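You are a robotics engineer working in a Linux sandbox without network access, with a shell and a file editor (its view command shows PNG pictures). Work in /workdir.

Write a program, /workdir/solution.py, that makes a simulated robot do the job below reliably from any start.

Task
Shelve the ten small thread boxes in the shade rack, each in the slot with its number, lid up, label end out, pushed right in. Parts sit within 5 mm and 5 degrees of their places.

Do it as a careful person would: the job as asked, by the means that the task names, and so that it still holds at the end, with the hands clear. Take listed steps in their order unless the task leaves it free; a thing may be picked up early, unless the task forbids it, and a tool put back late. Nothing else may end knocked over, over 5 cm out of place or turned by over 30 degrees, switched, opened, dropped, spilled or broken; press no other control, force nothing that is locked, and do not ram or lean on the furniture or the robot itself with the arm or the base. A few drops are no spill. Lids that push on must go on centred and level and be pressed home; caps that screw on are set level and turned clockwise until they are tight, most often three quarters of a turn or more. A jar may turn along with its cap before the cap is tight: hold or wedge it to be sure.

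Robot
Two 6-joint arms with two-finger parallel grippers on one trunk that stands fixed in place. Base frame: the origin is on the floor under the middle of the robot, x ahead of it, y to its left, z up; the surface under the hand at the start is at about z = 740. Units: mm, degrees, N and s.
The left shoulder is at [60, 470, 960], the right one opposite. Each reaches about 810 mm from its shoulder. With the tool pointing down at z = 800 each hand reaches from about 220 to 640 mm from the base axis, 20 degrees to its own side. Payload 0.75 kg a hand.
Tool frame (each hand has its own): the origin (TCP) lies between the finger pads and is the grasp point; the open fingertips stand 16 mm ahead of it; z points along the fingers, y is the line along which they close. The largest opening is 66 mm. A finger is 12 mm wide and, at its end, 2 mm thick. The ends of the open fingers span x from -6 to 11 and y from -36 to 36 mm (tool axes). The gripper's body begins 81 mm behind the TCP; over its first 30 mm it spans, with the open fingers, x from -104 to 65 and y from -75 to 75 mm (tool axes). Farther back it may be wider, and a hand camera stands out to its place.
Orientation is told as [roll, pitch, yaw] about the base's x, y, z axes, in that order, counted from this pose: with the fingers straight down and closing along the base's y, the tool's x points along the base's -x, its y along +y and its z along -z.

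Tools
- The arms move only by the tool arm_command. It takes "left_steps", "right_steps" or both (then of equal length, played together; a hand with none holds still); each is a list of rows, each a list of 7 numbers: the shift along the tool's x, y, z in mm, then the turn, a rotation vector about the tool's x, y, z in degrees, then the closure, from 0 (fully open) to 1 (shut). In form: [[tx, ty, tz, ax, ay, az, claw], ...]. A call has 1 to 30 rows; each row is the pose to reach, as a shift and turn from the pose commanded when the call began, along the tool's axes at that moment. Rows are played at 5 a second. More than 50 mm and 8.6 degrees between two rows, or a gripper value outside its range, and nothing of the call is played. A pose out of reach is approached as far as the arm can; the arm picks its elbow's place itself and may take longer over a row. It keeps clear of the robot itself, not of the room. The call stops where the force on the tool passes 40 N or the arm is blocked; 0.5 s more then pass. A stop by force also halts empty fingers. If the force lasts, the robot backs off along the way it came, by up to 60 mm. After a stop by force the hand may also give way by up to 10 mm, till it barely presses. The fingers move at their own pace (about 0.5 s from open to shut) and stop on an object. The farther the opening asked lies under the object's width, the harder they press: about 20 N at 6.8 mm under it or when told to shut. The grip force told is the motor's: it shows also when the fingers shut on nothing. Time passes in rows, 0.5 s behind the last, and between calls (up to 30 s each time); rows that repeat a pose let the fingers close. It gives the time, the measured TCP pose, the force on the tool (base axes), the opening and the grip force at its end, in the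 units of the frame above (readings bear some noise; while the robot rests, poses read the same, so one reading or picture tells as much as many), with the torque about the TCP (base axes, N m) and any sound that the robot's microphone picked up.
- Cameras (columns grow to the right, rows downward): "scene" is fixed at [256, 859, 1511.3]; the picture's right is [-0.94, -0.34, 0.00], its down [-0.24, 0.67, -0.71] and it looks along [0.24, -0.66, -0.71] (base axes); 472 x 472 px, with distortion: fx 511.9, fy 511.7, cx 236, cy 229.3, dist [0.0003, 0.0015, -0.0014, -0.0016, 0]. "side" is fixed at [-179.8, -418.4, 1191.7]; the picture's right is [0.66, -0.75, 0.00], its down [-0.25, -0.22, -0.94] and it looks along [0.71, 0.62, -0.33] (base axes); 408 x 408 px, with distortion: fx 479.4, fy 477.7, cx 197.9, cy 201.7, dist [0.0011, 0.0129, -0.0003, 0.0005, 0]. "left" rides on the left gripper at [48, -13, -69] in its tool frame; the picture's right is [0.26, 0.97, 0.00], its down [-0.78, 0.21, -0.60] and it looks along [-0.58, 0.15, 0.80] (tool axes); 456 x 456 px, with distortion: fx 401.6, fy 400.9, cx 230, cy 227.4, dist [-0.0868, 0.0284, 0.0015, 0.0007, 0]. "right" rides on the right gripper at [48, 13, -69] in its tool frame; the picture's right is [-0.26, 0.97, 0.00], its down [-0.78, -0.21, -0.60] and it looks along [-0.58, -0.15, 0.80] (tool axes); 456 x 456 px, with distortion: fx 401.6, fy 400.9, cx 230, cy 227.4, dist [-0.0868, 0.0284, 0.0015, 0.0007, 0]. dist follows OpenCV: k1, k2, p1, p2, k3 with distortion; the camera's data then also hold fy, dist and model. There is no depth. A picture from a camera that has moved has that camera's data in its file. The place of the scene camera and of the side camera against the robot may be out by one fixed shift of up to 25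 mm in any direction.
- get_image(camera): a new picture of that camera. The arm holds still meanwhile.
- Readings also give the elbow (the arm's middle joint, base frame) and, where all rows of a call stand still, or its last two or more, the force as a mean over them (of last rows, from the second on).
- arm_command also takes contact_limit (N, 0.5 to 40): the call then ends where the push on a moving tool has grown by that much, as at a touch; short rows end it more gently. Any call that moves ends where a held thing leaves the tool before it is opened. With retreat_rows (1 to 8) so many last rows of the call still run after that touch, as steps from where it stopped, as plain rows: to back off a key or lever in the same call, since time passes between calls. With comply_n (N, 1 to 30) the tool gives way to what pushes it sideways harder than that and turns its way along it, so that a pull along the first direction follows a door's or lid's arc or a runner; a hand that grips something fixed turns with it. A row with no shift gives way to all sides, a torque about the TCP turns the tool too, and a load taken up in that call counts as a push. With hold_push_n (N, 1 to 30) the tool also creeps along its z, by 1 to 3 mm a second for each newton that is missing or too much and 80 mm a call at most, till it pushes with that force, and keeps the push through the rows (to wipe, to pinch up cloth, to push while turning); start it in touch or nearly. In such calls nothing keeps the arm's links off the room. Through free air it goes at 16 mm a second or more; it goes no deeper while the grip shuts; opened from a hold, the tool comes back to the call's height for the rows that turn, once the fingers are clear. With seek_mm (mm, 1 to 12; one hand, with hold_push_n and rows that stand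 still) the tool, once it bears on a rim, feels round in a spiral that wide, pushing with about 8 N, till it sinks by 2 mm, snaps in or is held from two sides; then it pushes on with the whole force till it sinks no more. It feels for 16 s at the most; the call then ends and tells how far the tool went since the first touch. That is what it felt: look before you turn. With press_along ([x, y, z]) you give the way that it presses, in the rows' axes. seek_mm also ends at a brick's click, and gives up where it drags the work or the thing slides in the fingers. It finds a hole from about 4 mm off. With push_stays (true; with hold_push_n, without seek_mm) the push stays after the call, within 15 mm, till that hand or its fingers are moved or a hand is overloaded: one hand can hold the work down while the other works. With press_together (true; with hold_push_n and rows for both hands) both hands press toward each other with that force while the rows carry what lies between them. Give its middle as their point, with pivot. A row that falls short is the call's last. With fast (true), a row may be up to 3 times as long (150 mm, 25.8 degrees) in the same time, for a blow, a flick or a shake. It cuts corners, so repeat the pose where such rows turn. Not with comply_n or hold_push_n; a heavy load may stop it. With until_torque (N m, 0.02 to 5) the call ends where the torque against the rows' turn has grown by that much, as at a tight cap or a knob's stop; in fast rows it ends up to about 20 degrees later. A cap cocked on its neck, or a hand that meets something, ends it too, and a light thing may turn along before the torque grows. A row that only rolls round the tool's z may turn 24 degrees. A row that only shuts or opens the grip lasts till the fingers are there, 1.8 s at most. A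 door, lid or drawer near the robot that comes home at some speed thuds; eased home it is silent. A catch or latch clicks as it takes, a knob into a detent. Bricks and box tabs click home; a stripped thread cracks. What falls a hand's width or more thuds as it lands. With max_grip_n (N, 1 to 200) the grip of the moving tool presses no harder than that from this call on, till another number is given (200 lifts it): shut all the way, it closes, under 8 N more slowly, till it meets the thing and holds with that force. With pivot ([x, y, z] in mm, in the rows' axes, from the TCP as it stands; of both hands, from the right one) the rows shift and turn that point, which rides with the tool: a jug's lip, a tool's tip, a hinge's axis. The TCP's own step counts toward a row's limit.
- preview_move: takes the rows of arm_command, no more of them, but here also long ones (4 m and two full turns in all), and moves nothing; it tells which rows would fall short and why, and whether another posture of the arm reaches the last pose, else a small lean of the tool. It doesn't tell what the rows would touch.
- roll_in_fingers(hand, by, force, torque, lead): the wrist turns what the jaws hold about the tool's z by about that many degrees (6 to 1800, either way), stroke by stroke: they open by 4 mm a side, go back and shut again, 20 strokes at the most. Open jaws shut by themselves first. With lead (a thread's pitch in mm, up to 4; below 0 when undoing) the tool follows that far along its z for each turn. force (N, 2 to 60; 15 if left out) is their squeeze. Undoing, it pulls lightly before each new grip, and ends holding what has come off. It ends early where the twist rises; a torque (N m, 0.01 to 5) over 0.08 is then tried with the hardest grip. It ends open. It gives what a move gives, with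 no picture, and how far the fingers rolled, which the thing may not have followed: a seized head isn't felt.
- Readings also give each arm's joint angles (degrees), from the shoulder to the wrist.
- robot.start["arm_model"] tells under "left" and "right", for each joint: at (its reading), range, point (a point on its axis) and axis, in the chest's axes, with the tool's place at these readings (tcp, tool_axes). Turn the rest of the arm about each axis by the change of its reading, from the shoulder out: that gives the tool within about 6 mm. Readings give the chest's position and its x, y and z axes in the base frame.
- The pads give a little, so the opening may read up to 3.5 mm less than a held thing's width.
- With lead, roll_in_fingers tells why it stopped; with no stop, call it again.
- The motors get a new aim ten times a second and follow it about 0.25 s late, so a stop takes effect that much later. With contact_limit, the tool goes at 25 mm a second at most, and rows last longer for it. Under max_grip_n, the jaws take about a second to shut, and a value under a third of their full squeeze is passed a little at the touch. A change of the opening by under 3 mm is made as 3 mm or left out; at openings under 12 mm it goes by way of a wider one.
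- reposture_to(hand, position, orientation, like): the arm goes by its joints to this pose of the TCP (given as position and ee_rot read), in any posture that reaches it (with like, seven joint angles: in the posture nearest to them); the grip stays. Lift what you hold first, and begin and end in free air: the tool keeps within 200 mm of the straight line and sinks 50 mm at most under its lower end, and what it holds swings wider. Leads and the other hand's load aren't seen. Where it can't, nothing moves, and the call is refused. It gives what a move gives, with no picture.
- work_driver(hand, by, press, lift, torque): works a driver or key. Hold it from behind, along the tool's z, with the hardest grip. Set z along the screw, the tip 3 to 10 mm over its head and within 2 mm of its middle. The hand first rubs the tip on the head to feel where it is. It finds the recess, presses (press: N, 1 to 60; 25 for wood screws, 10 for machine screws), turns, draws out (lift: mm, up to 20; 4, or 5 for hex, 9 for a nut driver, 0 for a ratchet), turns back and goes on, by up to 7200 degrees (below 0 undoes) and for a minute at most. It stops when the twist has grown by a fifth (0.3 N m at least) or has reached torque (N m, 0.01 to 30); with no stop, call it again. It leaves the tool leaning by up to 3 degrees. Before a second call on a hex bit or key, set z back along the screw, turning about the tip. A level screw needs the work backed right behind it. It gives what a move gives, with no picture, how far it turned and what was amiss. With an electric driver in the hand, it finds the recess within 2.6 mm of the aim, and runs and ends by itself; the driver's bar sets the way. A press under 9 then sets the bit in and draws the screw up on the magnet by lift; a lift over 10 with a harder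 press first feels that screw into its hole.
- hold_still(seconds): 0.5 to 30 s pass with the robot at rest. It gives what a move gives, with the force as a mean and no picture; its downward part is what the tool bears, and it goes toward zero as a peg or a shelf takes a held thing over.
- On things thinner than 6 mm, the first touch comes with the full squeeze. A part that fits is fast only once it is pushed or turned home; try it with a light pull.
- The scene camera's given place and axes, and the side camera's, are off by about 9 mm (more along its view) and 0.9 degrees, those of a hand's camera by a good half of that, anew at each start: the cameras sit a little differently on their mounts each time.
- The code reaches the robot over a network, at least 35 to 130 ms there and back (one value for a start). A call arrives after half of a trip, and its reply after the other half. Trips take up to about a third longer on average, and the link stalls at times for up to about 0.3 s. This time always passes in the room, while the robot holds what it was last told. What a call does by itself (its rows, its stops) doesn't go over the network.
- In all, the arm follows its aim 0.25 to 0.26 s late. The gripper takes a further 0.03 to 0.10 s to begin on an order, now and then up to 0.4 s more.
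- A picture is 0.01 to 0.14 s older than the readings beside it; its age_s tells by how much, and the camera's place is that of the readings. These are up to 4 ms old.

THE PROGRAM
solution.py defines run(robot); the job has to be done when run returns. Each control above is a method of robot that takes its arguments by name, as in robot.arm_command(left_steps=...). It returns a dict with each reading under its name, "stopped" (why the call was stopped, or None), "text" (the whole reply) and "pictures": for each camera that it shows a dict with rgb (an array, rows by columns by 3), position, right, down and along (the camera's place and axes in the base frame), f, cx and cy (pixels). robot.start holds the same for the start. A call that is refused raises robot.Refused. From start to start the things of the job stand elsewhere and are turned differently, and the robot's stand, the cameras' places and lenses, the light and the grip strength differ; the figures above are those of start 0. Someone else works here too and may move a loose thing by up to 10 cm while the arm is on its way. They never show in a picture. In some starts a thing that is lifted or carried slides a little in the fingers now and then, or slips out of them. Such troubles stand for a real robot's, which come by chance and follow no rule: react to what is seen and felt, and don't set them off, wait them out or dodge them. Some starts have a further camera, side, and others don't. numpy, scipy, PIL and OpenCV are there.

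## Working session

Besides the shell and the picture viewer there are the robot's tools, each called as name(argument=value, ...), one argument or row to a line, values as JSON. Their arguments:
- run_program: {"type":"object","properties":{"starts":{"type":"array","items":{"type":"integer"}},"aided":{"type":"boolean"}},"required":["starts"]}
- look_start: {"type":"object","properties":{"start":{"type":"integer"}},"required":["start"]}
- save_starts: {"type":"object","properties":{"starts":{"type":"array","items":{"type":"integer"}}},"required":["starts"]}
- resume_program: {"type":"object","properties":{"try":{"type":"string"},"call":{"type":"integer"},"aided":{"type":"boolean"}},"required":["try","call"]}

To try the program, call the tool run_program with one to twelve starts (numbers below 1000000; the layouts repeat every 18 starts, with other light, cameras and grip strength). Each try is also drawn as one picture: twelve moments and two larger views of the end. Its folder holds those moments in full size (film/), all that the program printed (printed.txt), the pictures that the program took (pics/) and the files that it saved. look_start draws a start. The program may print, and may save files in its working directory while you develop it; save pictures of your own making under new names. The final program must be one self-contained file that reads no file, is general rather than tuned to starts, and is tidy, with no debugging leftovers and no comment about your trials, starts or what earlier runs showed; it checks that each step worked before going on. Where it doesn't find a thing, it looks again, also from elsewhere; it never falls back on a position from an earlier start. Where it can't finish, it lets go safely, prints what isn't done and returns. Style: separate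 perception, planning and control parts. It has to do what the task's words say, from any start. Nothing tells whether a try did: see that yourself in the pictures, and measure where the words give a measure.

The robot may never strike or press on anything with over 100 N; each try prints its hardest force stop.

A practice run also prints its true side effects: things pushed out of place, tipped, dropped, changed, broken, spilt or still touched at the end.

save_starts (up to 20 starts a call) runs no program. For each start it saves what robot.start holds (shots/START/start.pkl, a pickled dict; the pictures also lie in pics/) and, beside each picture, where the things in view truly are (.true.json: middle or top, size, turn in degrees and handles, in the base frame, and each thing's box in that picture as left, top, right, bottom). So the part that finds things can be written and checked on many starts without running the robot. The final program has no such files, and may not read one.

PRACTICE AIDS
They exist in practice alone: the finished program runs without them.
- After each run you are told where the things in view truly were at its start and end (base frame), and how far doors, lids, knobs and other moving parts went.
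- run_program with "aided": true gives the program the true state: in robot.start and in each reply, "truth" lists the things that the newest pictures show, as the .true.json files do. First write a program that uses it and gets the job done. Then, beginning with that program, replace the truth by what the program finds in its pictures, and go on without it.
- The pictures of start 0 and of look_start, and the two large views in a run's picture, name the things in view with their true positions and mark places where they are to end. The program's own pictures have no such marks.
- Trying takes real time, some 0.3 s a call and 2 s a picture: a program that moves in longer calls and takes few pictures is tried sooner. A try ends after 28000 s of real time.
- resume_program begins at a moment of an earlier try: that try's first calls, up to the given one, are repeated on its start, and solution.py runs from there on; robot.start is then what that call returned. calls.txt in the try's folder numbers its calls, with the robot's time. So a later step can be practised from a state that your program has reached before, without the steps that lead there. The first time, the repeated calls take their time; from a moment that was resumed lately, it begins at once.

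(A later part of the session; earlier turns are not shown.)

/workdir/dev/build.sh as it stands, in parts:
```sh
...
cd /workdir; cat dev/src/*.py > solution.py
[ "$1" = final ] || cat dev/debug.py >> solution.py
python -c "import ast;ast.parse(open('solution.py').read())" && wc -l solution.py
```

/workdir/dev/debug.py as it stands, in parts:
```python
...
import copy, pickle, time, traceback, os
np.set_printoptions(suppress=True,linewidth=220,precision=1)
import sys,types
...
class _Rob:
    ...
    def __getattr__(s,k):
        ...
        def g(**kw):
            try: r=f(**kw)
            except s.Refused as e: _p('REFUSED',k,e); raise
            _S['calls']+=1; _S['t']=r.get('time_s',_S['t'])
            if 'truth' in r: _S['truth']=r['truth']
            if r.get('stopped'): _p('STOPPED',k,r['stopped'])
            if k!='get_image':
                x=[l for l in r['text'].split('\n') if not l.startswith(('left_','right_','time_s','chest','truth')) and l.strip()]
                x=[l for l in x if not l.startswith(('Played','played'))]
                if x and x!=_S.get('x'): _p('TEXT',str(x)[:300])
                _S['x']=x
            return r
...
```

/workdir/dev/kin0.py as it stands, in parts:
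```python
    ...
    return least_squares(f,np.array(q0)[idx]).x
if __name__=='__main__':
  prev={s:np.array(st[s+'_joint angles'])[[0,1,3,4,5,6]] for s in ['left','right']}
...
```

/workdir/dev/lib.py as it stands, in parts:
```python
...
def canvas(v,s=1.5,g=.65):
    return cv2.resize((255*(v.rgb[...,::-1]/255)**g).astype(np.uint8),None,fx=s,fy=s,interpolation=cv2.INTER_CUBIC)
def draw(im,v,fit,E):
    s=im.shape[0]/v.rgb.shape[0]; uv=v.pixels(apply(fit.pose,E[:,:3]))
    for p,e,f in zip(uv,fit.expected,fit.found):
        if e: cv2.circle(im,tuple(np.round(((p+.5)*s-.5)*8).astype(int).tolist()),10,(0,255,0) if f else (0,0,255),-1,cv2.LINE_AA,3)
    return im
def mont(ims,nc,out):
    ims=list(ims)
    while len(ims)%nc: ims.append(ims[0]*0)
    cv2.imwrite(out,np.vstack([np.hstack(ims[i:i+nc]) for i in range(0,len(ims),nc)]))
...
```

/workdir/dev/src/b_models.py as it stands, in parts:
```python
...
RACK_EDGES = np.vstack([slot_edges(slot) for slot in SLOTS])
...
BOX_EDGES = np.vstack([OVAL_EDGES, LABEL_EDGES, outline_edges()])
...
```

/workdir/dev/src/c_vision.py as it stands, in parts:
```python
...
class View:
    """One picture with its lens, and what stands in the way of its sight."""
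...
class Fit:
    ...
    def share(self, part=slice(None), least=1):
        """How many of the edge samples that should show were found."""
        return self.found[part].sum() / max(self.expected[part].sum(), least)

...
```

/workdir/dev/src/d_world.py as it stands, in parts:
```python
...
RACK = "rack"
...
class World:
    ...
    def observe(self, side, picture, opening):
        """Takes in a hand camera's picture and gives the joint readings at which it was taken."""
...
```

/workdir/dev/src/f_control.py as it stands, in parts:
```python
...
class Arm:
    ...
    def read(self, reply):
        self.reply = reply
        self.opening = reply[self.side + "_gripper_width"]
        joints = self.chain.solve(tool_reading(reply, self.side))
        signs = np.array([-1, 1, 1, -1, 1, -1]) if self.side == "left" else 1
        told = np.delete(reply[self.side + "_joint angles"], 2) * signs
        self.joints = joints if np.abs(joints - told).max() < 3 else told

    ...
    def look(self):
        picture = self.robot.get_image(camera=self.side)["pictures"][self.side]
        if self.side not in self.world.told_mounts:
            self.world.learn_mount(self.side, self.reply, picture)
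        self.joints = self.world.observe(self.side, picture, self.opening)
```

```bash
cd /workdir; python - <<'E'
s=open('dev/debug.py').read()
s=s.replace("not l.startswith(('Played','played'))","not l.startswith(('Played','played','left joints allow','right joints allow'))")
open('dev/debug.py','w').write(s)
s=open('dev/lib.py').read()
s=s.replace("np.set_printoptions","import types\n_m=sys.modules['sol']=types.ModuleType('sol')\nfor _k,_v in list(globals().items()):\n    if isinstance(_v,type) and _v.__module__==__name__: _v.__module__='sol'; setattr(_m,_k,_v)\nnp.set_printoptions",1)
open('dev/lib.py','w').write(s)
E
ls runs/007_start0; grep -v "joints allow" runs/007_start0/printed.txt | cut -c1-260 | head -190
```

```text
calls.txt
film
film.png
looks
moves.pkl
pics
printed.txt
solution.py
[4 3] look 0 l rack:0.85/537 dtool [-1.3  5.4  0.1]   
[6 7] look 1 r dtool [0. 0. 0.]   
[7 11]   mv r 34.0 [ 301. -469. 1070.] err [0.9 0.8 0.4] w 65.9
[8 13]   mv l 34.0 [ 355.  203. 1076.] err [-0.8  0.2 -0.1] w 65.9
[9 13] look 2 l rack:0.85/409 13:0.91/111 14:0.90/110 dtool [ 0.2  0.2 -0.5]  MOVED rack[ 2.5 -5.7 -0.   0.  -0.  -1.4] 
[10 16]   mv l 34.0 [472. 123. 912.] err [ 1.2 -0.1 -0.9] w 65.9
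[11 16] look 3 l rack:0.89/319 dtool [-0.2 -0.3 -0.1]   
[12 20]   mv l 34.0 [462. 125. 865.] err [ 1.  -0.1  0. ] w 65.9
[13 20] look 4 l rack:0.88/325 dtool [0.3 0.6 0.2]   
[14 23]   mv l 34.0 [491. 155. 940.] err [-0.8  0.3 -0.8] w 65.9
[15 23] look 5 l rack:0.90/529 dtool [ 1.1 -0.1  0. ]   
[16 26]   mv l 34.0 [476. 275. 882.] err [ 0.4 -0.   0.1] w 65.9
[17 26] look 6 l rack:0.82/278 dtool [ 0.5 -0.3  0. ]   
[18 29]   mv l 34.0 [ 331.  275. 1024.] err [-0.3  0.4  0.2] w 65.9
[19 29] look 7 l rack:0.85/367 00:0.80/140 13:0.88/126 dtool [ 0.3 -0.4  0.2]   
[20 32]   mv l 34.0 [ 331.  485. 1024.] err [-0.3  0.4  0.8] w 65.9
[21 32] look 8 l 00:0.88/107 04:0.90/126 11:0.92/98 02:0.94/98 13:0.83/83 dtool [-0.4  0.  -0.1]   
[22 35]   mv l 34.0 [ 490.  445. 1023.] err [-0.7  0.2 -1. ] w 65.9
[23 35] look 9 l rack:0.82/50 00:0.89/98 04:0.89/126 11:0.92/50 dtool [-0.1 -0.1  0. ]   
[24 39]   mv l 34.0 [ 331.   65. 1022.] err [ 0.2  0.5 -1.3] w 65.9
[25 39] look 10 l rack:0.84/491 14:0.90/98 12:0.89/152 dtool [ 0.   0.4 -0.2]   
[26 44]   mv l 34.0 [ 300.  471. 1071.] err [0.5 0.7 1.2] w 65.9
[27 48]   mv r 34.0 [ 326.  -96. 1022.] err [-1.1  0.2 -0.8] w 65.9
[28 48] look 11 r 01:0.88/180 03:0.94/99 12:0.89/135 10:0.85/98 dtool [-1.3 -3.4  2.9]   
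[29 50]   mv r 34.0 [425. -68. 998.] err [ 0.  -1.2 -1.8] w 65.9
[30 50] look 12 r 01:0.86/180 12:0.84/159 03:0.97/59 dtool [-1.2  0.8  0.3]   
[30 50] DO ('left', (1, 3), '0', array([-34.,   8.,  12.,   0.,   0.]), array([365.8, 301.2, 767. ,  -0. ,   0. , -65.1]), None)
[31 56]   mv r 34.0 [ 299. -469. 1073.] err [-0.7  1.5  2.7] w 65.9
[32 60]   mv l 34.0 [349. 337. 842.] err [ 0.3 -0.2 -0.8] w 65.9
[33 60] look 13 l rack:0.91/271 13:0.91/120 01:0.73/173 14:0.88/78 03:0.72/46 12:0.81/154 dtool [-0.6  0.1  0.5]   
[34 62]   mv l 22.0 [351. 331. 813.] err [-0.4 -0.4  0.2] w 65.9
[35 64]   mv l 10.0 [351. 332. 775.] err [-0.3 -0.3  0. ] w 65.9
[37 68]   mv l 15.0 [350. 332. 837.] err [ 0.4 -0.1 -0.5] w 48.8
[38 68] look 14 l 13:0.77/151 rack:0.93/54 01:0.82/87 12:0.77/105 dtool [ 0.1 -0.  -0.2] held [-35.2  -0.3   7.1   0.4 -11.4  -0.1] True  
[40 76]   mv l 22.0 [418. 135. 891.] err [-1.2  0.1 -1.1] w 48.8
[41 76] look 15 l 13:0.74/151 dtool [ 0.1 -0.  -0.1] held [-35.2  -0.3   7.1   0.4 -11.4  -0.1] True  
[41 76]     nose [-66.   -0.5  16.2] rpy [ 0.   0.3 -0.1]
[42 78]   mv l 10.0 [442. 136. 878.] err [ 0.9  1.  -1. ] w 48.8
[43 78] look 16 l 13:0.74/151 rack:0.96/25 dtool [ 0.2 -0.  -0.1] held [-35.2  -0.3   7.1   0.5 -11.4  -0.1] True  
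[43 78]     nose [-42.1   1.    3.5] rpy [ 0.  -0.2 -0. ]
[44 80]   mv l 10.0 [461. 135. 877.] err [-0.6  0.3 -0.9] w 48.8
[45 80] look 17 l 13:0.69/151 rack:0.98/44 dtool [-0.2 -0.   0.2] held [-35.2  -0.3   7.1   0.4 -11.4  -0.1] True  
[45 80]     nose [-22.9   0.4   3. ] rpy [-0.  -0.1  0.1]
[46 83]   mv l 10.0 [513. 135. 876.] err [-0.4  0.2 -0.3] w 48.8
[47 85]   mv l 10.0 [513. 135. 873.] err [-0.   0.2 -0.7] w 48.8
[49 89]   mv l 15.0 [467. 135. 876.] err [-1.6 -0.4 -1.3] w 60.7
[50 89] look 18 l rack:0.89/247 13:0.82/159 dtool [0.3 0.1 0. ]   
[50 89] PUSH ((1, 3), array([-42.1,   0.3,  -0.3,   0.1,   0.1,   0.2]))
[52 95]   mv l 15.0 [464. 135. 881.] err [-0.9 -0.   0.6] w 28.9
[53 97]   mv l 10.0 [521. 133. 881.] err [-0.8 -1.8  0.9] w 28.9
[54 99]   mv l 22.0 [465. 135. 902.] err [ 0.2 -0.5 -0. ] w 28.9
[56 101] look 19 l rack:0.88/180 dtool [-0.1 -0.2  0. ]   MISSING {(1, 3)}
[56 101]   offset [-42.1   0.3  -0.3   0.1   0.1   0.2]
[56 101] SEARCH (1, 3)
[57 104]   mv l 34.0 [ 431.  107. 1010.] err [-0.8  0.5  0.6] w 65.9
[58 104] look 20 l rack:0.85/487 13:0.84/159 12:0.80/115 dtool [-0.  -0.1 -0.2]  MOVED 13[42.2  0.8 -0.1 -0.   0.2 -0.2] 
[58 104] DO ('left', (1, 4), '1', array([-34.,   8.,  12.,   0.,   0.]), array([365.9,  69.6, 767.1,  -0. ,   0.1, 104.6]), None)
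[59 110]   mv l 34.0 [377.  31. 842.] err [ 1.3 -0.8 -1.2] w 65.9
[60 110] look 21 l 14:0.90/125 02:0.83/95 11:0.80/66 dtool [-0.1  0.2 -0.1]   
[61 112]   mv l 22.0 [373.  38. 812.] err [-1.5  1.3 -1.4] w 65.9
[62 113]   mv l 10.0 [375.  37. 812.] err [ 0.3 -0.1 -1.2] w 65.9
[63 115]   mv l 10.0 [374.  38. 775.] err [0.1 0.8 0. ] w 65.9
[65 119]   mv l 15.0 [375.  39. 833.] err [-0.   1.3 -5.1] w 48.8
[66 119] look 22 l 14:0.69/151 02:0.82/56 11:0.80/41 dtool [-0.1 -0.   0. ] held [-33.6  -0.2   6.6   0.2 -11.6   0.2] True  
[68 128]   mv l 22.0 [420.  79. 890.] err [-1.   0.6 -2.4] w 48.8
[69 128] look 23 l 14:0.71/151 13:0.62/175 12:0.90/51 dtool [-0.2 -0.3 -0. ] held [-33.7  -0.2   6.6   0.2 -11.7   0.2] True  
[69 128]     nose [-66.4   0.2  14.8] rpy [ 0.3  0.4 -0.1]
[70 130]   mv l 10.0 [445.  77. 879.] err [ 2.  -2.   0.9] w 48.8
[71 131]   mv l 10.0 [444.  78. 877.] err [ 1.1 -0.9 -0.8] w 48.8
[72 131] look 24 l 14:0.70/151 12:0.79/53 13:0.90/78 dtool [0.  0.3 0. ] held [-33.7  -0.2   6.6   0.2 -11.7   0.3] True  
[72 131]     nose [-42.2  -0.9   3. ] rpy [-0.1  0.  -0.1]
[73 133]   mv l 10.0 [463.  79. 877.] err [-0.4  0.2 -0.4] w 48.8
[74 133] look 25 l 14:0.74/151 rack:1.00/23 13:0.63/133 12:0.83/53 dtool [-0.  -0.3  0.2] held [-33.7  -0.2   6.6   0.2 -11.7   0.2] True  
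[74 133]     nose [-22.5  -0.1   2.9] rpy [-0.   0.1 -0.1]
[75 137]   mv l 10.0 [512.  79. 875.] err [-1.   0.2 -0.1] w 48.8
[76 138]   mv l 10.0 [514.  78. 874.] err [ 0.8 -0.9  0.3] w 48.8
[78 142]   mv l 15.0 [467.  80. 877.] err [-0.4  0.9  0.1] w 60.7
[79 142] look 26 l rack:0.92/153 14:0.79/159 13:0.70/145 12:0.91/43 dtool [ 0.3 -0.1 -0.1]   
[79 142] PUSH ((1, 4), array([-42.5,  -1.3,  -0.2,   0.1,   0. ,   0.1]))
[81 148]   mv l 15.0 [465.  79. 881.] err [ 0.3 -0.1  0.9] w 28.5
[82 150]   mv l 10.0 [520.  79. 881.] err [-1.5 -0.2  1.3] w 28.5
[83 152]   mv l 22.0 [465.  79. 903.] err [0.3 0.4 1.4] w 28.5
[85 154] look 27 l rack:0.96/115 12:0.91/55 13:0.85/117 dtool [-0.2  0.3 -0.2]   MISSING {(1, 4)}
[85 154]   offset [-42.5  -1.3  -0.2   0.1   0.1   0.1]
[85 154] SEARCH (1, 4)
[86 157]   mv l 34.0 [ 429.   80. 1011.] err [ 0.3 -0.   1. ] w 65.5
[87 157] look 28 l rack:0.82/349 13:0.88/140 14:0.83/159 12:0.88/121 dtool [0.1 0.1 0.5]  MOVED 14[43.6  0.4 -0.6 -0.2 -0.1 -0.2] 
[87 157] DO ('left', (1, 0), '1', array([-34.,   8.,  18.,   0.,   0.]), array([341.9, -80.5, 766.9,   0. ,   0. ,  -6.5]), None)
[88 162]   mv l 34.0 [295. -76. 843.] err [-0.4 -1.   0.2] w 65.5
[89 162] look 29 l 10:0.82/124 01:0.87/180 12:0.84/165 03:0.82/67 dtool [-0.7  0.  -1.2]   
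[90 163]   mv l 22.0 [308. -76. 814.] err [-0.   0.7  0.6] w 65.5
[91 165]   mv l 10.0 [308. -75. 774.] err [ 0.2  1.8 -1.4] w 65.5
[93 169]   mv l 15.0 [308. -74. 832.] err [-0.4  1.4 -3.5] w 48.8
[94 169] look 30 l 10:0.80/147 12:0.87/38 dtool [ 0.  -0.1 -0. ] held [-34.9  -0.3   4.5   0.8 -17.9   1. ] True  
[95 176]   mv l 22.0 [420. 302. 890.] err [0.8 0.  0.5] w 48.8
[96 176] look 31 l 10:0.77/147 rack:0.93/43 dtool [ 0.4 -0.   0.5] held [-34.9  -0.3   4.5   0.8 -17.9   1. ] True  
[96 176]     nose [-63.6  -0.2  18.8] rpy [-0.2  0.1  0. ]
[97 178]   mv l 10.0 [442. 302. 875.] err [ 0.6 -0.4 -0.4] w 48.8
[98 178] look 32 l 10:0.76/147 rack:0.95/42 dtool [0.2 0.1 0. ] held [-34.9  -0.3   4.5   0.7 -17.9   0.9] True  
[98 178]     nose [-42.4  -0.4   3.9] rpy [-0.2 -0.1  0.1]
[99 180]   mv l 10.0 [462. 302. 876.] err [ 0.4 -0.2  0.4] w 48.8
[100 180] look 33 l 10:0.76/147 rack:0.78/50 dtool [-0.  -0.2  0.1] held [-34.9  -0.3   4.5   0.8 -17.9   0.9] True  
[100 180]     nose [-21.8  -0.2   3.8] rpy [-0.2  0.1  0.1]
[101 182]   mv l 10.0 [514. 303. 873.] err [-0.9  0.4 -0.3] w 48.8
[102 184]   mv l 10.0 [516. 302. 872.] err [ 1.2 -0.2  0.9] w 48.8
[104 187]   mv l 15.0 [470. 302. 876.] err [ 1.4 -0.6  1.1] w 60.7
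[105 187] look 34 l rack:0.81/167 10:0.80/159 00:0.82/84 dtool [0.  0.2 0.2]   
[105 187] PUSH ((1, 0), array([-39.4,  -0.5,  -0.4,   0. ,   0.1,  -0.2]))
[107 194]   mv l 15.0 [468. 303. 882.] err [0.6 0.  1.7] w 27.4
[108 196]   mv l 10.0 [520. 303. 880.] err [-1.1 -0.3  0.3] w 27.4
[109 199]   mv l 22.0 [468. 302. 905.] err [ 1.5 -0.6  3.6] w 27.4
[111 200] look 35 l rack:0.79/81 00:0.85/92 dtool [-0.1  0.2 -0.1]   MISSING {(1, 0)}
[111 200]   offset [-39.4  -0.5  -0.4   0.    0.1  -0.2]
[111 200] SEARCH (1, 0)
[112 205]   mv l 34.0 [ 500.  274. 1033.] err [-0.   0.7 -0.6] w 65.5
[113 205] look 36 l rack:0.82/307 00:0.82/119 10:0.87/159 04:0.87/52 dtool [-0.2 -0.3 -0.2]  MOVED 10[39.7  0.8 -0.3  0.   0.1  0.1] 
[113 205] DO ('left', (0, 2), '2', array([-26.,   8.,   6.,   0.,   0.]), array([385.2, 457.8, 767. ,   0.1,   0. ,   0. ]), None)
[114 211]   mv l 34.0 [352. 458. 842.] err [-0.2 -0.2 -1.3] w 65.5
[115 211] look 37 l 04:0.85/126 00:0.91/105 02:0.87/121 11:0.82/85 dtool [0.4 0.  0.3]   
[116 213]   mv l 22.0 [359. 459. 812.] err [-0.7  0.9 -0.8] w 65.5
[117 215]   mv l 10.0 [359. 458. 775.] err [-0.1  0.2  0.3] w 65.5
[119 219]   mv l 15.0 [360. 458. 840.] err [1.4 0.4 0.6] w 48.8
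[120 219] look 38 l 02:0.69/148 00:0.95/37 04:0.96/25 dtool [-0.1  0.1 -0.2] held [-26.8  -0.2   8.1   0.5  -5.7   0.2] True  
[121 224]   mv l 22.0 [402. 192. 839.] err [-0.8  1.4 -0.3] w 48.8
[122 224] look 39 l 02:0.74/148 rack:0.92/84 dtool [ 0.1  0.  -0.1] held [-26.8  -0.3   8.1   0.4  -5.7   0.2] True  
[122 224]     nose [-90.6   1.4  29.9] rpy [ 0.2 -0.2 -0.2]
[123 226]   mv l 10.0 [433. 190. 812.] err [ 1.4 -0.4 -0.4] w 48.8
[124 227]   mv l 10.0 [432. 191. 811.] err [ 0.7  0.3 -1.5] w 48.8
[125 228]   mv l 10.0 [431. 191. 811.] err [-0.8  0.8 -1.6] w 48.8
[126 230]   mv l 10.0 [431. 191. 814.] err [-0.4  0.1  1.5] w 48.8
[127 230] look 40 l 02:0.68/148 rack:0.97/29 dtool [-0.1  0.1 -0. ] held [-26.8  -0.3   8.1   0.4  -5.7   0.2] True  
[127 230]     nose [-61.7  -0.3   4.3] rpy [ 0.3  0.1 -0.3]
[128 231]   mv l 10.0 [430. 190. 812.] err [-1.5  0.  -0.5] w 48.8
[129 232]   mv l 10.0 [430. 191. 811.] err [-1.4  0.4 -1.5] w 48.8
[130 233]   mv l 10.0 [433. 190. 813.] err [ 1.8 -0.3  0.2] w 48.8
[131 235]   mv l 10.0 [451. 191. 812.] err [-0.4  0.4 -0.2] w 48.8
[132 235] look 41 l 02:0.70/148 rack:0.79/29 dtool [ 0.  0. -0.] held [-26.8  -0.3   8.1   0.4  -5.7   0.2] True  
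[132 235]     nose [-41.5   0.4   1.9] rpy [0.3 0.4 0.1]
[133 237]   mv l 10.0 [471. 190. 812.] err [-0.  -0.3 -0.2] w 48.8
[134 237] look 42 l 02:0.66/139 rack:0.77/30 dtool [ 0.1 -0.2 -0.2] held [-26.8  -0.3   8.1   0.4  -5.7   0.2] True  
[134 237]     nose [-21.8  -0.1   2.3] rpy [0.2 0.1 0.2]
[135 239]   mv l 10.0 [504. 190. 811.] err [-0.5 -0.2 -0.1] w 48.8
[136 240]   mv l 10.0 [504. 191. 810.] err [0.2 0.4 0.8] w 48.8
[138 244]   mv l 15.0 [453. 192. 811.] err [-0.1  1.1 -1.5] w 60.7
[139 244] look 43 l rack:0.83/78 02:0.69/127 dtool [-0.3  0.2  0.2]   
[139 244] PUSH ((0, 2), array([-59.7,   0.5,  -0.4,   0.1,  -0.1,   0. ]))
[141 252]   mv l 15.0 [448. 191. 815.] err [0.6 0.5 1.3] w 27.8
[142 256]   mv l 10.0 [521. 190. 814.] err [-1.1 -1.2  0. ] w 27.8
[143 258]   mv l 22.0 [448. 190. 837.] err [ 1.1 -1.   1.2] w 27.8
[145 259] look 44 l rack:0.81/188 13:0.85/40 dtool [-0.   0.2 -0.2]   MISSING {(0, 2)}
[145 259]   offset [-59.7   0.5  -0.4   0.1  -0.1   0. ]
[145 259] SEARCH (0, 2)
[146 264]   mv l 34.0 [ 448.  163. 1024.] err [ 0.8  0.6 -0.1] w 65.9
[147 264] look 45 l rack:0.91/444 13:0.87/159 10:0.73/77 14:0.80/79 dtool [ 0.3 -0.1  0.5]   
[147 264] SEARCH (0, 2)
[148 267]   mv l 34.0 [ 442.  142. 1032.] err [ 0.7  0.9 -1.6] w 65.9
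[149 267] look 46 l rack:0.88/466 10:0.79/180 00:0.90/84 13:0.88/98 dtool [ 0.1 -0.1 -0. ]   
[149 267] SEARCH (0, 2)
[150 271]   mv l 34.0 [ 474.  282. 1032.] err [ 1.3  0.1 -1. ] w 65.9
[151 271] look 47 l rack:0.90/350 13:0.81/127 00:0.81/122 10:0.86/159 14:0.87/39 dtool [-0.1 -0.1 -0.2]   
[151 271] SEARCH (0, 2)
[152 274]   mv l 34.0 [ 414.   74. 1009.] err [-0.4  1.3 -0.7] w 65.9
[153 274] look 48 l rack:0.91/323 13:0.86/180 14:0.92/159 01:0.98/42 12:0.88/116 dtool [-0.  -0.1  0.1]   
[153 274] SEARCH (0, 2)
[154 277]   mv l 34.0 [ 486.  134. 1010.] err [-0.6  0.6 -0.3] w 65.9
[155 277] look 49 l rack:0.89/418 13:0.84/159 10:0.75/67 14:0.76/86 dtool [-0.1  0.4  0. ]   
[155 277] SEARCH (0, 2)
[156 280]   mv l 34.0 [ 322.   90. 1033.] err [ 1.  -0.4 -0.7] w 65.9
[157 280] look 50 l rack:0.86/189 01:0.94/159 14:0.85/144 13:0.85/136 12:0.88/180 dtool [-0.6 -0.1 -0.4]   
[157 280] SEARCH (0, 2)
[158 283]   mv l 34.0 [ 327.  271. 1034.] err [-1.3 -0.6  0.9] w 65.9
[159 283] look 51 l rack:0.85/338 00:0.86/140 10:0.83/138 dtool [ 0.2 -0.2 -0.1]   
[159 283] SEARCH (0, 2)
[160 286]   mv l 34.0 [ 510.  420. 1033.] err [ 0.1 -0.5  0. ] w 65.9
[161 286] look 52 l rack:0.83/23 00:0.88/94 04:0.93/97 11:0.94/101 dtool [0.1 0.3 0.3]   
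[161 286] SEARCH (0, 2)
[162 290]   mv l 34.0 [ 298.  471. 1070.] err [-1.4  1.5  0.3] w 65.9
[163 294]   mv r 34.0 [ 421.  -67. 1008.] err [ 0.5 -0.2 -0.8] w 65.9
[164 294] look 53 r rack:0.96/27 01:0.81/180 12:0.86/159 03:0.87/61 dtool [-0.  -0.1  0.1]   
[164 294] SEARCH (0, 2)
[165 296]   mv r 34.0 [ 326.  -97. 1031.] err [-0.   0.2 -1.3] w 65.9
[166 296] look 54 r 01:0.86/180 03:0.88/101 12:0.89/159 dtool [ 0.1 -0.1 -0.2]   
[166 296] SEARCH (0, 2)
[167 301]   mv r 34.0 [ 298. -471. 1070.] err [-1.4 -1.1  0.3] w 65.9
[168 303]   mv l 34.0 [ 349.  461. 1033.] err [0.  0.7 0.2] w 65.9
[169 303] look 55 l 04:0.95/126 11:0.97/126 dtool [-0.2 -0.  -0. ]   
[169 303] SEARCH (0, 2)
[170 305]   mv l 34.0 [ 299.  470. 1070.] err [-0.6  0.   0.2] w 65.9
[171 309]   mv r 34.0 [ 415. -163. 1032.] err [ 0.3 -0.2 -1.1] w 65.9
[172 309] look 56 r 03:0.89/93 01:0.86/79 12:0.79/38 dtool [0.2 0.  0.1]   
```

View /workdir/runs/007_start0/film.png

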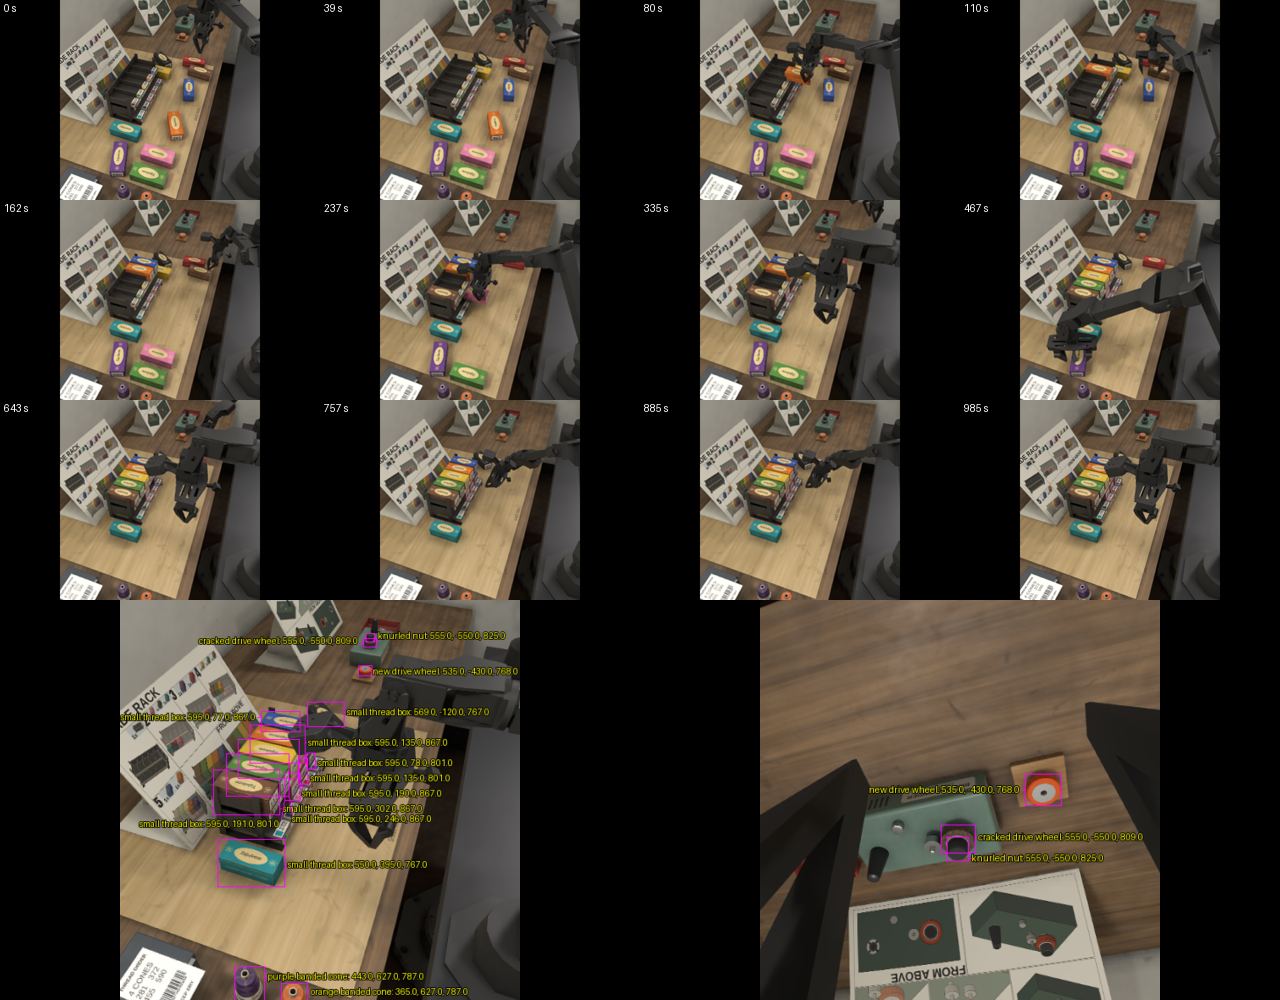

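```bash
cd /workdir; grep -v "joints allow" runs/007_start0/printed.txt | grep -v "  mv " | grep -v SEARCH | cut -c1-220 | tail -n +115 | grep -v "^.*look.*dtool \[[^]]*\] *$" | head -120
```

```text
[234 431]     nose [-65.1   1.1  18.3] rpy [-0.  -0.5  0.2]
[236 433] look 79 l 12:0.79/52 rack:0.93/40 dtool [-0.2  0.   0.2] held [-34.3  -0.2   9.8  -0.1 -44.8   0.2] True  
[236 433]     nose [-42.1  -1.    4.2] rpy [-0.2  0.1 -0. ]
[239 436] look 80 l 12:0.79/52 rack:0.86/56 dtool [ 0.2  0.2 -0.2] held [-34.3  -0.2   9.8  -0.1 -44.8   0.3] True  
[239 436]     nose [-21.2   0.6   3.6] rpy [-0.3 -0.1  0.3]
[244 444] look 81 l rack:0.86/125 12:0.72/68 dtool [-0.1 -0.1 -0.1]  MOVED 12[ 0.1  0.3  3.5  0.3 -1.8  0.7] 
[244 444] PUSH ((1, 2), array([-44.6,  -0.2,   1.7,   0.1,  -1.6,   0.7]))
[250 455] look 82 l rack:0.81/151 10:0.83/48 11:0.83/114 13:0.80/88 dtool [-0.6 -0.1  0.2]   MISSING {(1, 2)}
[250 455]   offset [-44.6  -0.2   1.7   0.1  -1.6   0.7]
[252 459] look 83 l rack:0.82/422 13:0.87/159 11:0.78/160 12:0.87/159 10:0.83/47 14:0.80/69 dtool [ 0.4  0.  -0. ]  MOVED 12[44.8 -0.3 -3.4  0.   2.1 -0.7] 
[252 459] DO ('left', (0, 4), '19', array([-26.,  16.,   0.,   0.,   0.]), array([514.5, 515.1, 766.7,   0.1,  -0. , -70.3]), None)
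[259 473] look 85 l 04:0.71/150 rack:0.92/48 dtool [-0.  0. -0.] held [-26.5  -0.3  14.7   0.2   0.6   0. ] True  
[262 483] look 86 l 04:0.69/150 rack:0.89/44 dtool [-0.2  0.1 -0.3] held [-26.5  -0.3  14.7   0.2   0.5   0. ] True  
[262 483]     nose [-90.7  -0.2  27.5] rpy [ 0.1 -0.  -0.2]
[267 489] look 87 l 04:0.68/151 rack:0.81/21 dtool [-0.1 -0.  -0.1] held [-26.5  -0.3  14.7   0.2   0.5  -0. ] True  
[267 489]     nose [-61.7   3.1   0.1] rpy [0.3 0.1 0.1]
[273 496] look 88 l 04:0.67/150 rack:0.86/21 dtool [-0.   0.1  0. ] held [-26.5  -0.3  14.7   0.2   0.6  -0. ] True  
[273 496]     nose [-40.    1.1   2.3] rpy [-0.   0.   0.2]
[275 499] look 89 l 04:0.68/142 rack:0.88/26 dtool [ 0.2 -0.1  0.1] held [-26.5  -0.3  14.7   0.2   0.5   0. ] True  
[275 499]     nose [-22.    0.9   1.8] rpy [0.  0.2 0.3]
[280 507] PUSH ((0, 4), array([-64.1,  -0.5,  -0.4,   0.1,  -0.1,   0. ]))
[286 522] look 91 l rack:0.93/107 13:0.82/76 14:0.85/68 dtool [-0.2  0.  -0.4]   MISSING {(0, 4)}
[286 522]   offset [-64.1  -0.5  -0.4   0.1  -0.1   0. ]
[336 633] DO ('right', (0, 3), '20', array([-14.,   8.,   6.,   0., 180.]), array([ 390.7, -158.5,  767.2,   -0.1,   -0.5, -178.7]), array([364.6, -79.3, -79.9]))
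[346 653] look 114 r 03:0.78/95 01:0.97/34 dtool [ 0.1 -0.2  0. ] held [ 15.2  -0.2   8.8   8.5  -0.1 179.5] True  
[349 661] look 115 r 03:0.73/95 dtool [0.3 0.4 0.3] held [ 15.2  -0.3   8.8   8.5   0.1 179.4] True  
[354 668] DO ('left', (0, 3), '0', array([-26.,   8.,  12.,   0.,   0.]), array([364.6, -79.1, 767.6,  -0.2,  -0.4, -80.1]), None)
[362 687] look 118 l 03:0.66/148 dtool [-0. -0.  0.] held [-26.9  -0.2   7.    0.3 -11.5  -0.7] True  
[364 693] look 119 l 03:0.67/148 rack:0.80/70 dtool [ 0.1  0.2 -0.2] held [-26.9  -0.2   7.    0.3 -11.6  -0.7] True  
[364 693]     nose [-89.9  -0.1  26.8] rpy [-0.1  0.1  0. ]
[368 698] look 120 l 03:0.70/147 rack:0.94/49 dtool [ 0.2 -0.  -0.1] held [-26.8  -0.2   7.    0.3 -11.6  -0.7] True  
[368 698]     nose [-60.4  -0.7   4.4] rpy [-0.3 -0.   0.3]
[372 702] look 121 l 03:0.72/147 rack:0.93/44 dtool [-0.2 -0.2  0.1] held [-26.9  -0.2   7.    0.3 -11.6  -0.7] True  
[372 702]     nose [-41.   -0.1   3. ] rpy [0.  0.2 0.2]
[374 704] look 122 l 03:0.71/139 rack:0.80/40 dtool [-0.1  0.   0.1] held [-26.9  -0.2   7.    0.3 -11.6  -0.7] True  
[374 704]     nose [-21.8  -0.6   2.3] rpy [-0.1 -0.1  0.1]
[379 712] PUSH ((0, 3), array([-53.4,   1.3,  -0.6,   0.1,   0.2,   0.4]))
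[385 726]   offset [-53.4   1.3  -0.6   0.1   0.2   0.4]
[385 726] PUSH ((0, 3), array([-53.4,   1.3,  -0.6,   0.1,   0.2,   0.4]))
[391 736]   offset [-53.4   1.3  -0.6   0.1   0.2   0.4]
[391 736] PUSH ((0, 3), array([-53.4,   1.3,  -0.6,   0.1,   0.2,   0.4]))
[398 748]   offset [-53.4   1.3  -0.6   0.1   0.2   0.4]
[398 748] PUSH ((0, 3), array([-53.4,   1.3,  -0.6,   0.1,   0.2,   0.4]))
[404 758]   offset [-53.4   1.3  -0.6   0.1   0.2   0.4]
[404 758] PUSH ((0, 3), array([-53.4,   1.3,  -0.6,   0.1,   0.2,   0.4]))
[410 769]   offset [-53.4   1.3  -0.6   0.1   0.2   0.4]
[410 769] PUSH ((0, 3), array([-53.4,   1.3,  -0.6,   0.1,   0.2,   0.4]))
[416 780]   offset [-53.4   1.3  -0.6   0.1   0.2   0.4]
[416 780] PUSH ((0, 3), array([-53.4,   1.3,  -0.6,   0.1,   0.2,   0.4]))
[422 790]   offset [-53.4   1.3  -0.6   0.1   0.2   0.4]
[422 790] PUSH ((0, 3), array([-53.4,   1.3,  -0.6,   0.1,   0.2,   0.4]))
[428 801]   offset [-53.4   1.3  -0.6   0.1   0.2   0.4]
[428 801] PUSH ((0, 3), array([-53.4,   1.3,  -0.6,   0.1,   0.2,   0.4]))
[434 811]   offset [-53.4   1.3  -0.6   0.1   0.2   0.4]
[434 811] PUSH ((0, 3), array([-53.4,   1.3,  -0.6,   0.1,   0.2,   0.4]))
[440 822]   offset [-53.4   1.3  -0.6   0.1   0.2   0.4]
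[440 822] PUSH ((0, 3), array([-53.4,   1.3,  -0.6,   0.1,   0.2,   0.4]))
[446 832]   offset [-53.4   1.3  -0.6   0.1   0.2   0.4]
[446 832] PUSH ((0, 3), array([-53.4,   1.3,  -0.6,   0.1,   0.2,   0.4]))
[453 844]   offset [-53.4   1.3  -0.6   0.1   0.2   0.4]
[453 844] PUSH ((0, 3), array([-53.4,   1.3,  -0.6,   0.1,   0.2,   0.4]))
[459 855]   offset [-53.4   1.3  -0.6   0.1   0.2   0.4]
[459 855] PUSH ((0, 3), array([-53.4,   1.3,  -0.6,   0.1,   0.2,   0.4]))
[465 865]   offset [-53.4   1.3  -0.6   0.1   0.2   0.4]
[465 865] PUSH ((0, 3), array([-53.4,   1.3,  -0.6,   0.1,   0.2,   0.4]))
[471 876]   offset [-53.4   1.3  -0.6   0.1   0.2   0.4]
[471 876] PUSH ((0, 3), array([-53.4,   1.3,  -0.6,   0.1,   0.2,   0.4]))
[477 886] look 139 l rack:0.88/178 02:0.38/77 12:0.80/71 13:0.84/68 14:0.81/36 dtool [-0.1 -0.1 -0.1]  MOVED 02[ 3.3 -0.8  1.  -0.1  1.2 -0.3] 12[   0.    0.    0.   -0.   -0. -180.] 
[477 886]   offset [-53.4   1.3  -0.6   0.1   0.2   0.4]
[477 886] PUSH ((0, 2), array([-56.4,  -0.2,   0.6,  -0. ,   1.1,  -0.2]))
[487 916] look 140 l rack:0.83/103 11:0.71/78 dtool [ 0.6 -0.1  0.3]   MISSING {(0, 3)}
[487 916]   offset [-56.4  -0.2   0.6  -0.    1.1  -0.2]
[491 932] look 141 l rack:0.89/334 14:0.92/159 13:0.89/159 12:0.88/145 dtool [-0.2  0.   0.5]  MOVED 12[   0.   -0.   -0.    0.   -0. -180.] 
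[513 982] FINISH (array([579.5, 190.7, 746. ,  -0. ,  -0. ,   0. ]), [-44.8, -25.6, -56.4, 0.4, 0.4, 0.4, 0.3, 0.7], {'left': array([-0.3,  0.1,  0.2,  0.9,  1.1,  1.2,  0. , -0.1, -0.1,  0.7,  1. ,  0.9, -0.8, -0.6, -0.
Not done: lower shelf, slot 1 from the left.
Not done: lower shelf, slot 2 from the left.
Not done: lower shelf, slot 3 from the left.
Not done: lower shelf, slot 4 from the left.
Not done: lower shelf, slot 5 from the left.
```

```bash
cd /workdir; cat > dev/look.py <<'E'
# usage: look.py RUN out ncols n1 n2 ...   replays looks with the present code and draws the fits
from lib import *
def load(run,n):
    snap,side,pic,opening,truth=pickle.load(open('%s/looks/%03d.pkl'%(run,n),'rb'))
    pic=dict(pic); pic['rgb']=cv2.imdecode(pic.pop('png'),1)
    return pickle.loads(snap),side,pic,opening,truth
def rundir(r): return glob.glob('/workdir/runs/%03d_*'%int(r))[0] if str(r).isdigit() else r
def show(run,n,s=1.3):
    w,side,pic,opening,truth=load(run,n); w.observe(side,pic,opening); v=View(pic); im=canvas(v,s)
    for k,f in w.in_sight.items(): draw(im,v,f,RACK_EDGES if k==RACK else BOX_EDGES)
    cv2.putText(im,str(n),(5,20),0,.7,(0,255,255),2)
    print(n,side,{k:(round(f.share(),2),int(f.expected.sum())) for k,f in w.in_sight.items()})
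    return im
if __name__=='__main__':
    run=rundir(sys.argv[1]); nc=int(sys.argv[3]); s=float(os.environ.get('S',1.0))
    mont([show(run,int(n),s) for n in sys.argv[4:]],nc,sys.argv[2])
E
cd dev; python look.py 7 ../v/a.png 4 13 14 15 17 18 19 39 40 42 43 44 45
```

```text
13 left {'rack': (np.float64(0.91), 271), (1, 3): (np.float64(0.91), 120), (0, 1): (np.float64(0.73), 173), (1, 4): (np.float64(0.88), 78), (0, 3): (np.float64(0.72), 46), (1, 2): (np.float64(0.81), 154)}
14 left {(1, 3): (np.float64(0.77), 151), 'rack': (np.float64(0.93), 54), (0, 1): (np.float64(0.82), 87), (1, 2): (np.float64(0.77), 105)}
15 left {(1, 3): (np.float64(0.74), 151)}
17 left {(1, 3): (np.float64(0.69), 151), 'rack': (np.float64(0.98), 44)}
18 left {'rack': (np.float64(0.89), 247), (1, 3): (np.float64(0.82), 159)}
19 left {'rack': (np.float64(0.88), 180)}
39 left {(0, 2): (np.float64(0.74), 148), 'rack': (np.float64(0.92), 84)}
40 left {(0, 2): (np.float64(0.68), 148), 'rack': (np.float64(0.97), 29)}
42 left {(0, 2): (np.float64(0.66), 139), 'rack': (np.float64(0.77), 30)}
43 left {'rack': (np.float64(0.83), 78), (0, 2): (np.float64(0.69), 127)}
44 left {'rack': (np.float64(0.81), 188), (1, 3): (np.float64(0.85), 40)}
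45 left {'rack': (np.float64(0.91), 444), (1, 3): (np.float64(0.87), 159), (1, 0): (np.float64(0.73), 77), (1, 4): (np.float64(0.8), 79)}
```

View /workdir/v/a.png

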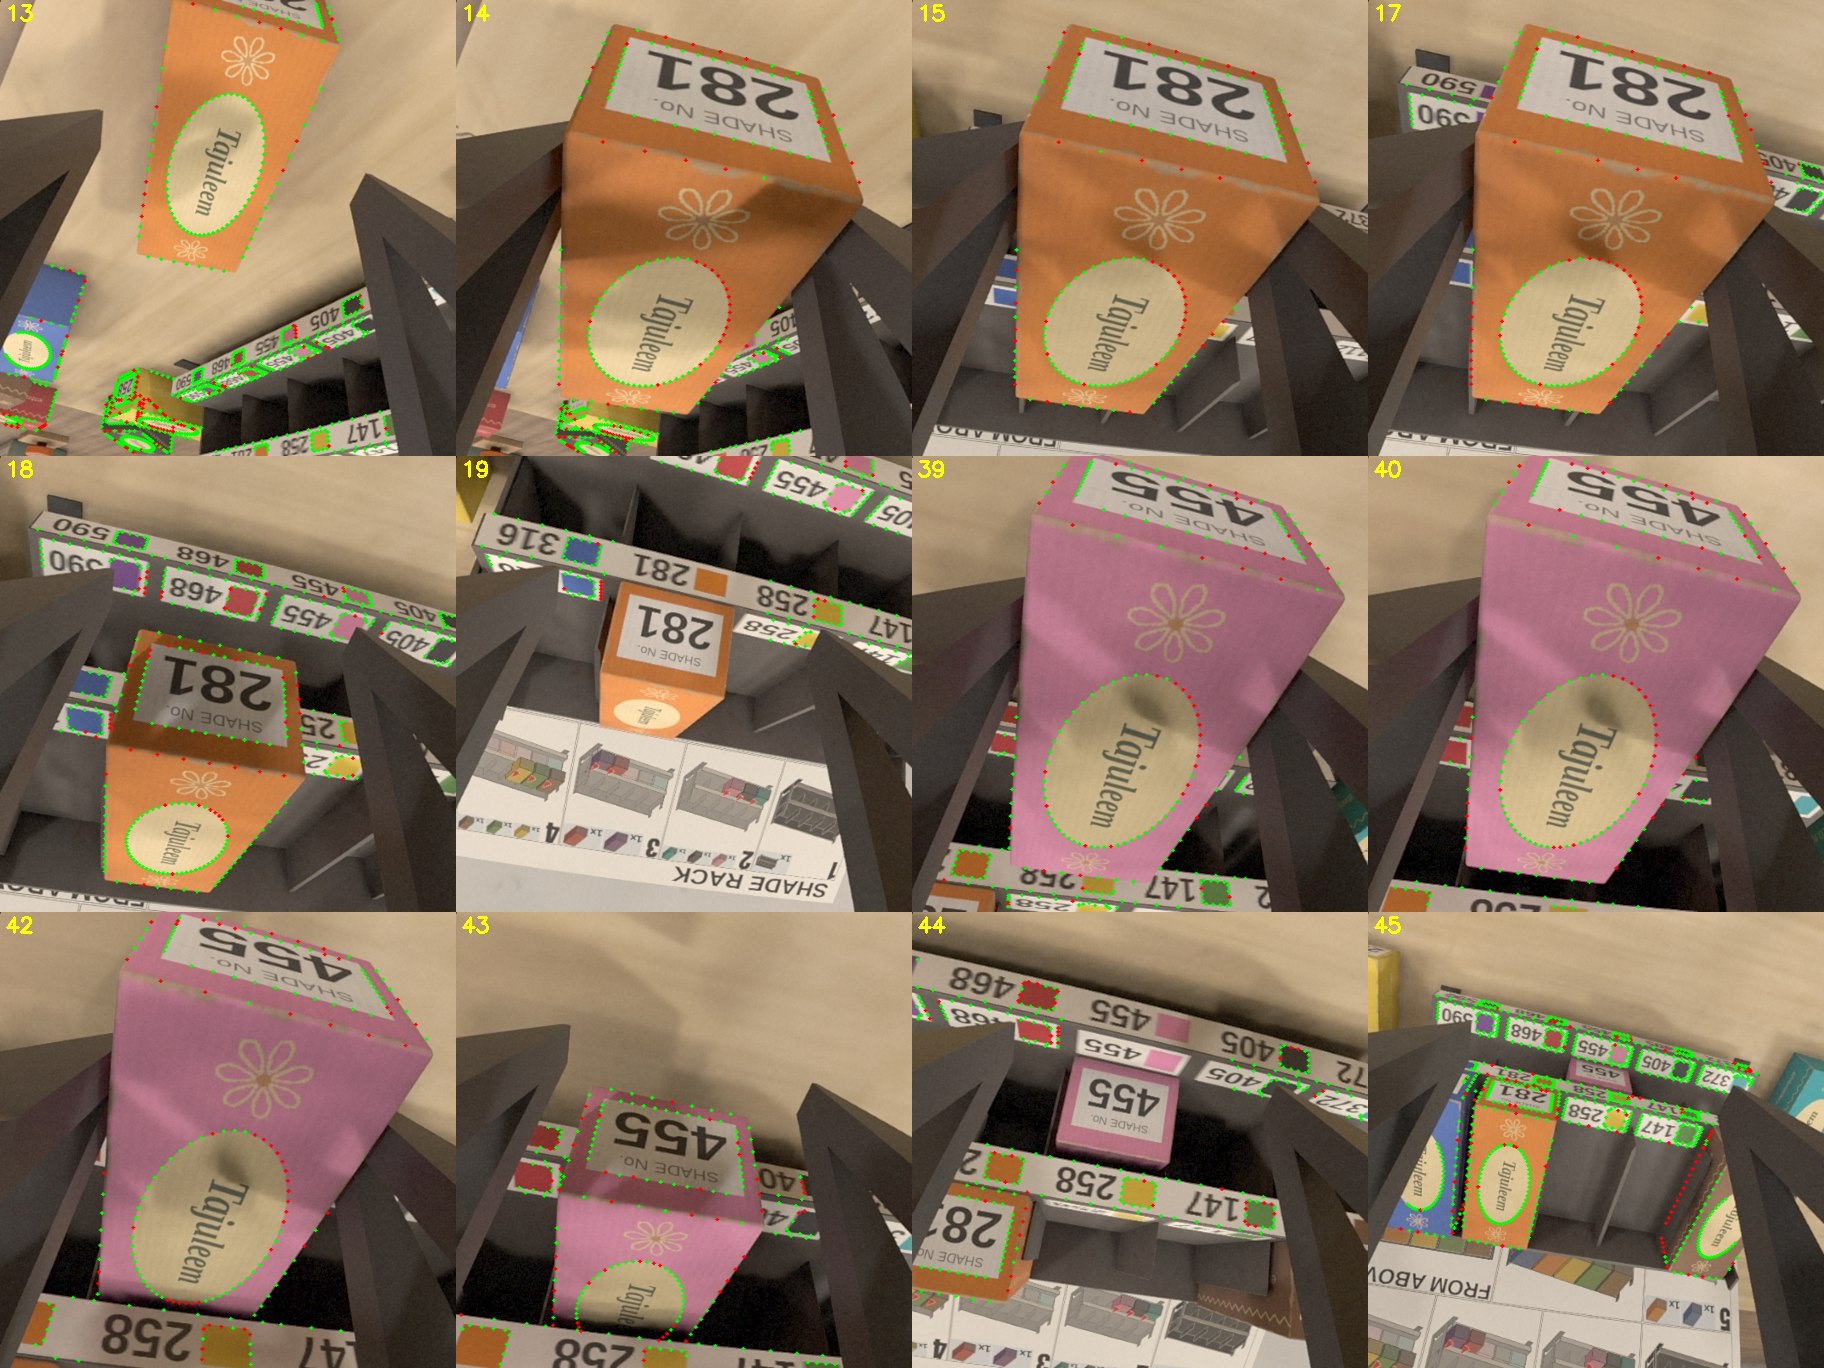

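```bash
cd /workdir; ls runs/007_start0/film | head -30; python - <<'E'
import cv2,glob,numpy as np
a=cv2.imread('/workdir/start0/pics/000_side.png'); b=cv2.imread('/workdir/start0/pics/000_scene.png')
print(a.shape,b.shape)
A=cv2.resize(a,None,fx=2.2,fy=2.2,interpolation=cv2.INTER_CUBIC); B=cv2.resize(b,(A.shape[1],A.shape[0]),interpolation=cv2.INTER_CUBIC)
cv2.imwrite('v/a.png',np.hstack([A,B]))
E
cd dev; python - <<'E'
from look import *
run=rundir(7); ims=[]
for n in (19,27,35,82,44,91):
    w,side,pic,o,t=load(run,n); ims.append(cv2.resize(pic['rgb'][::-1,::-1,::-1],None,fx=1.4,fy=1.4,interpolation=cv2.INTER_CUBIC))
mont(ims,3,'../v/b.png')
E
```

```text
00_0s.png
01_39s.png
02_80s.png
03_110s.png
04_162s.png
05_237s.png
06_335s.png
07_467s.png
08_643s.png
09_757s.png
10_885s.png
11_985s.png
(408, 408, 3) (472, 472, 3)
```

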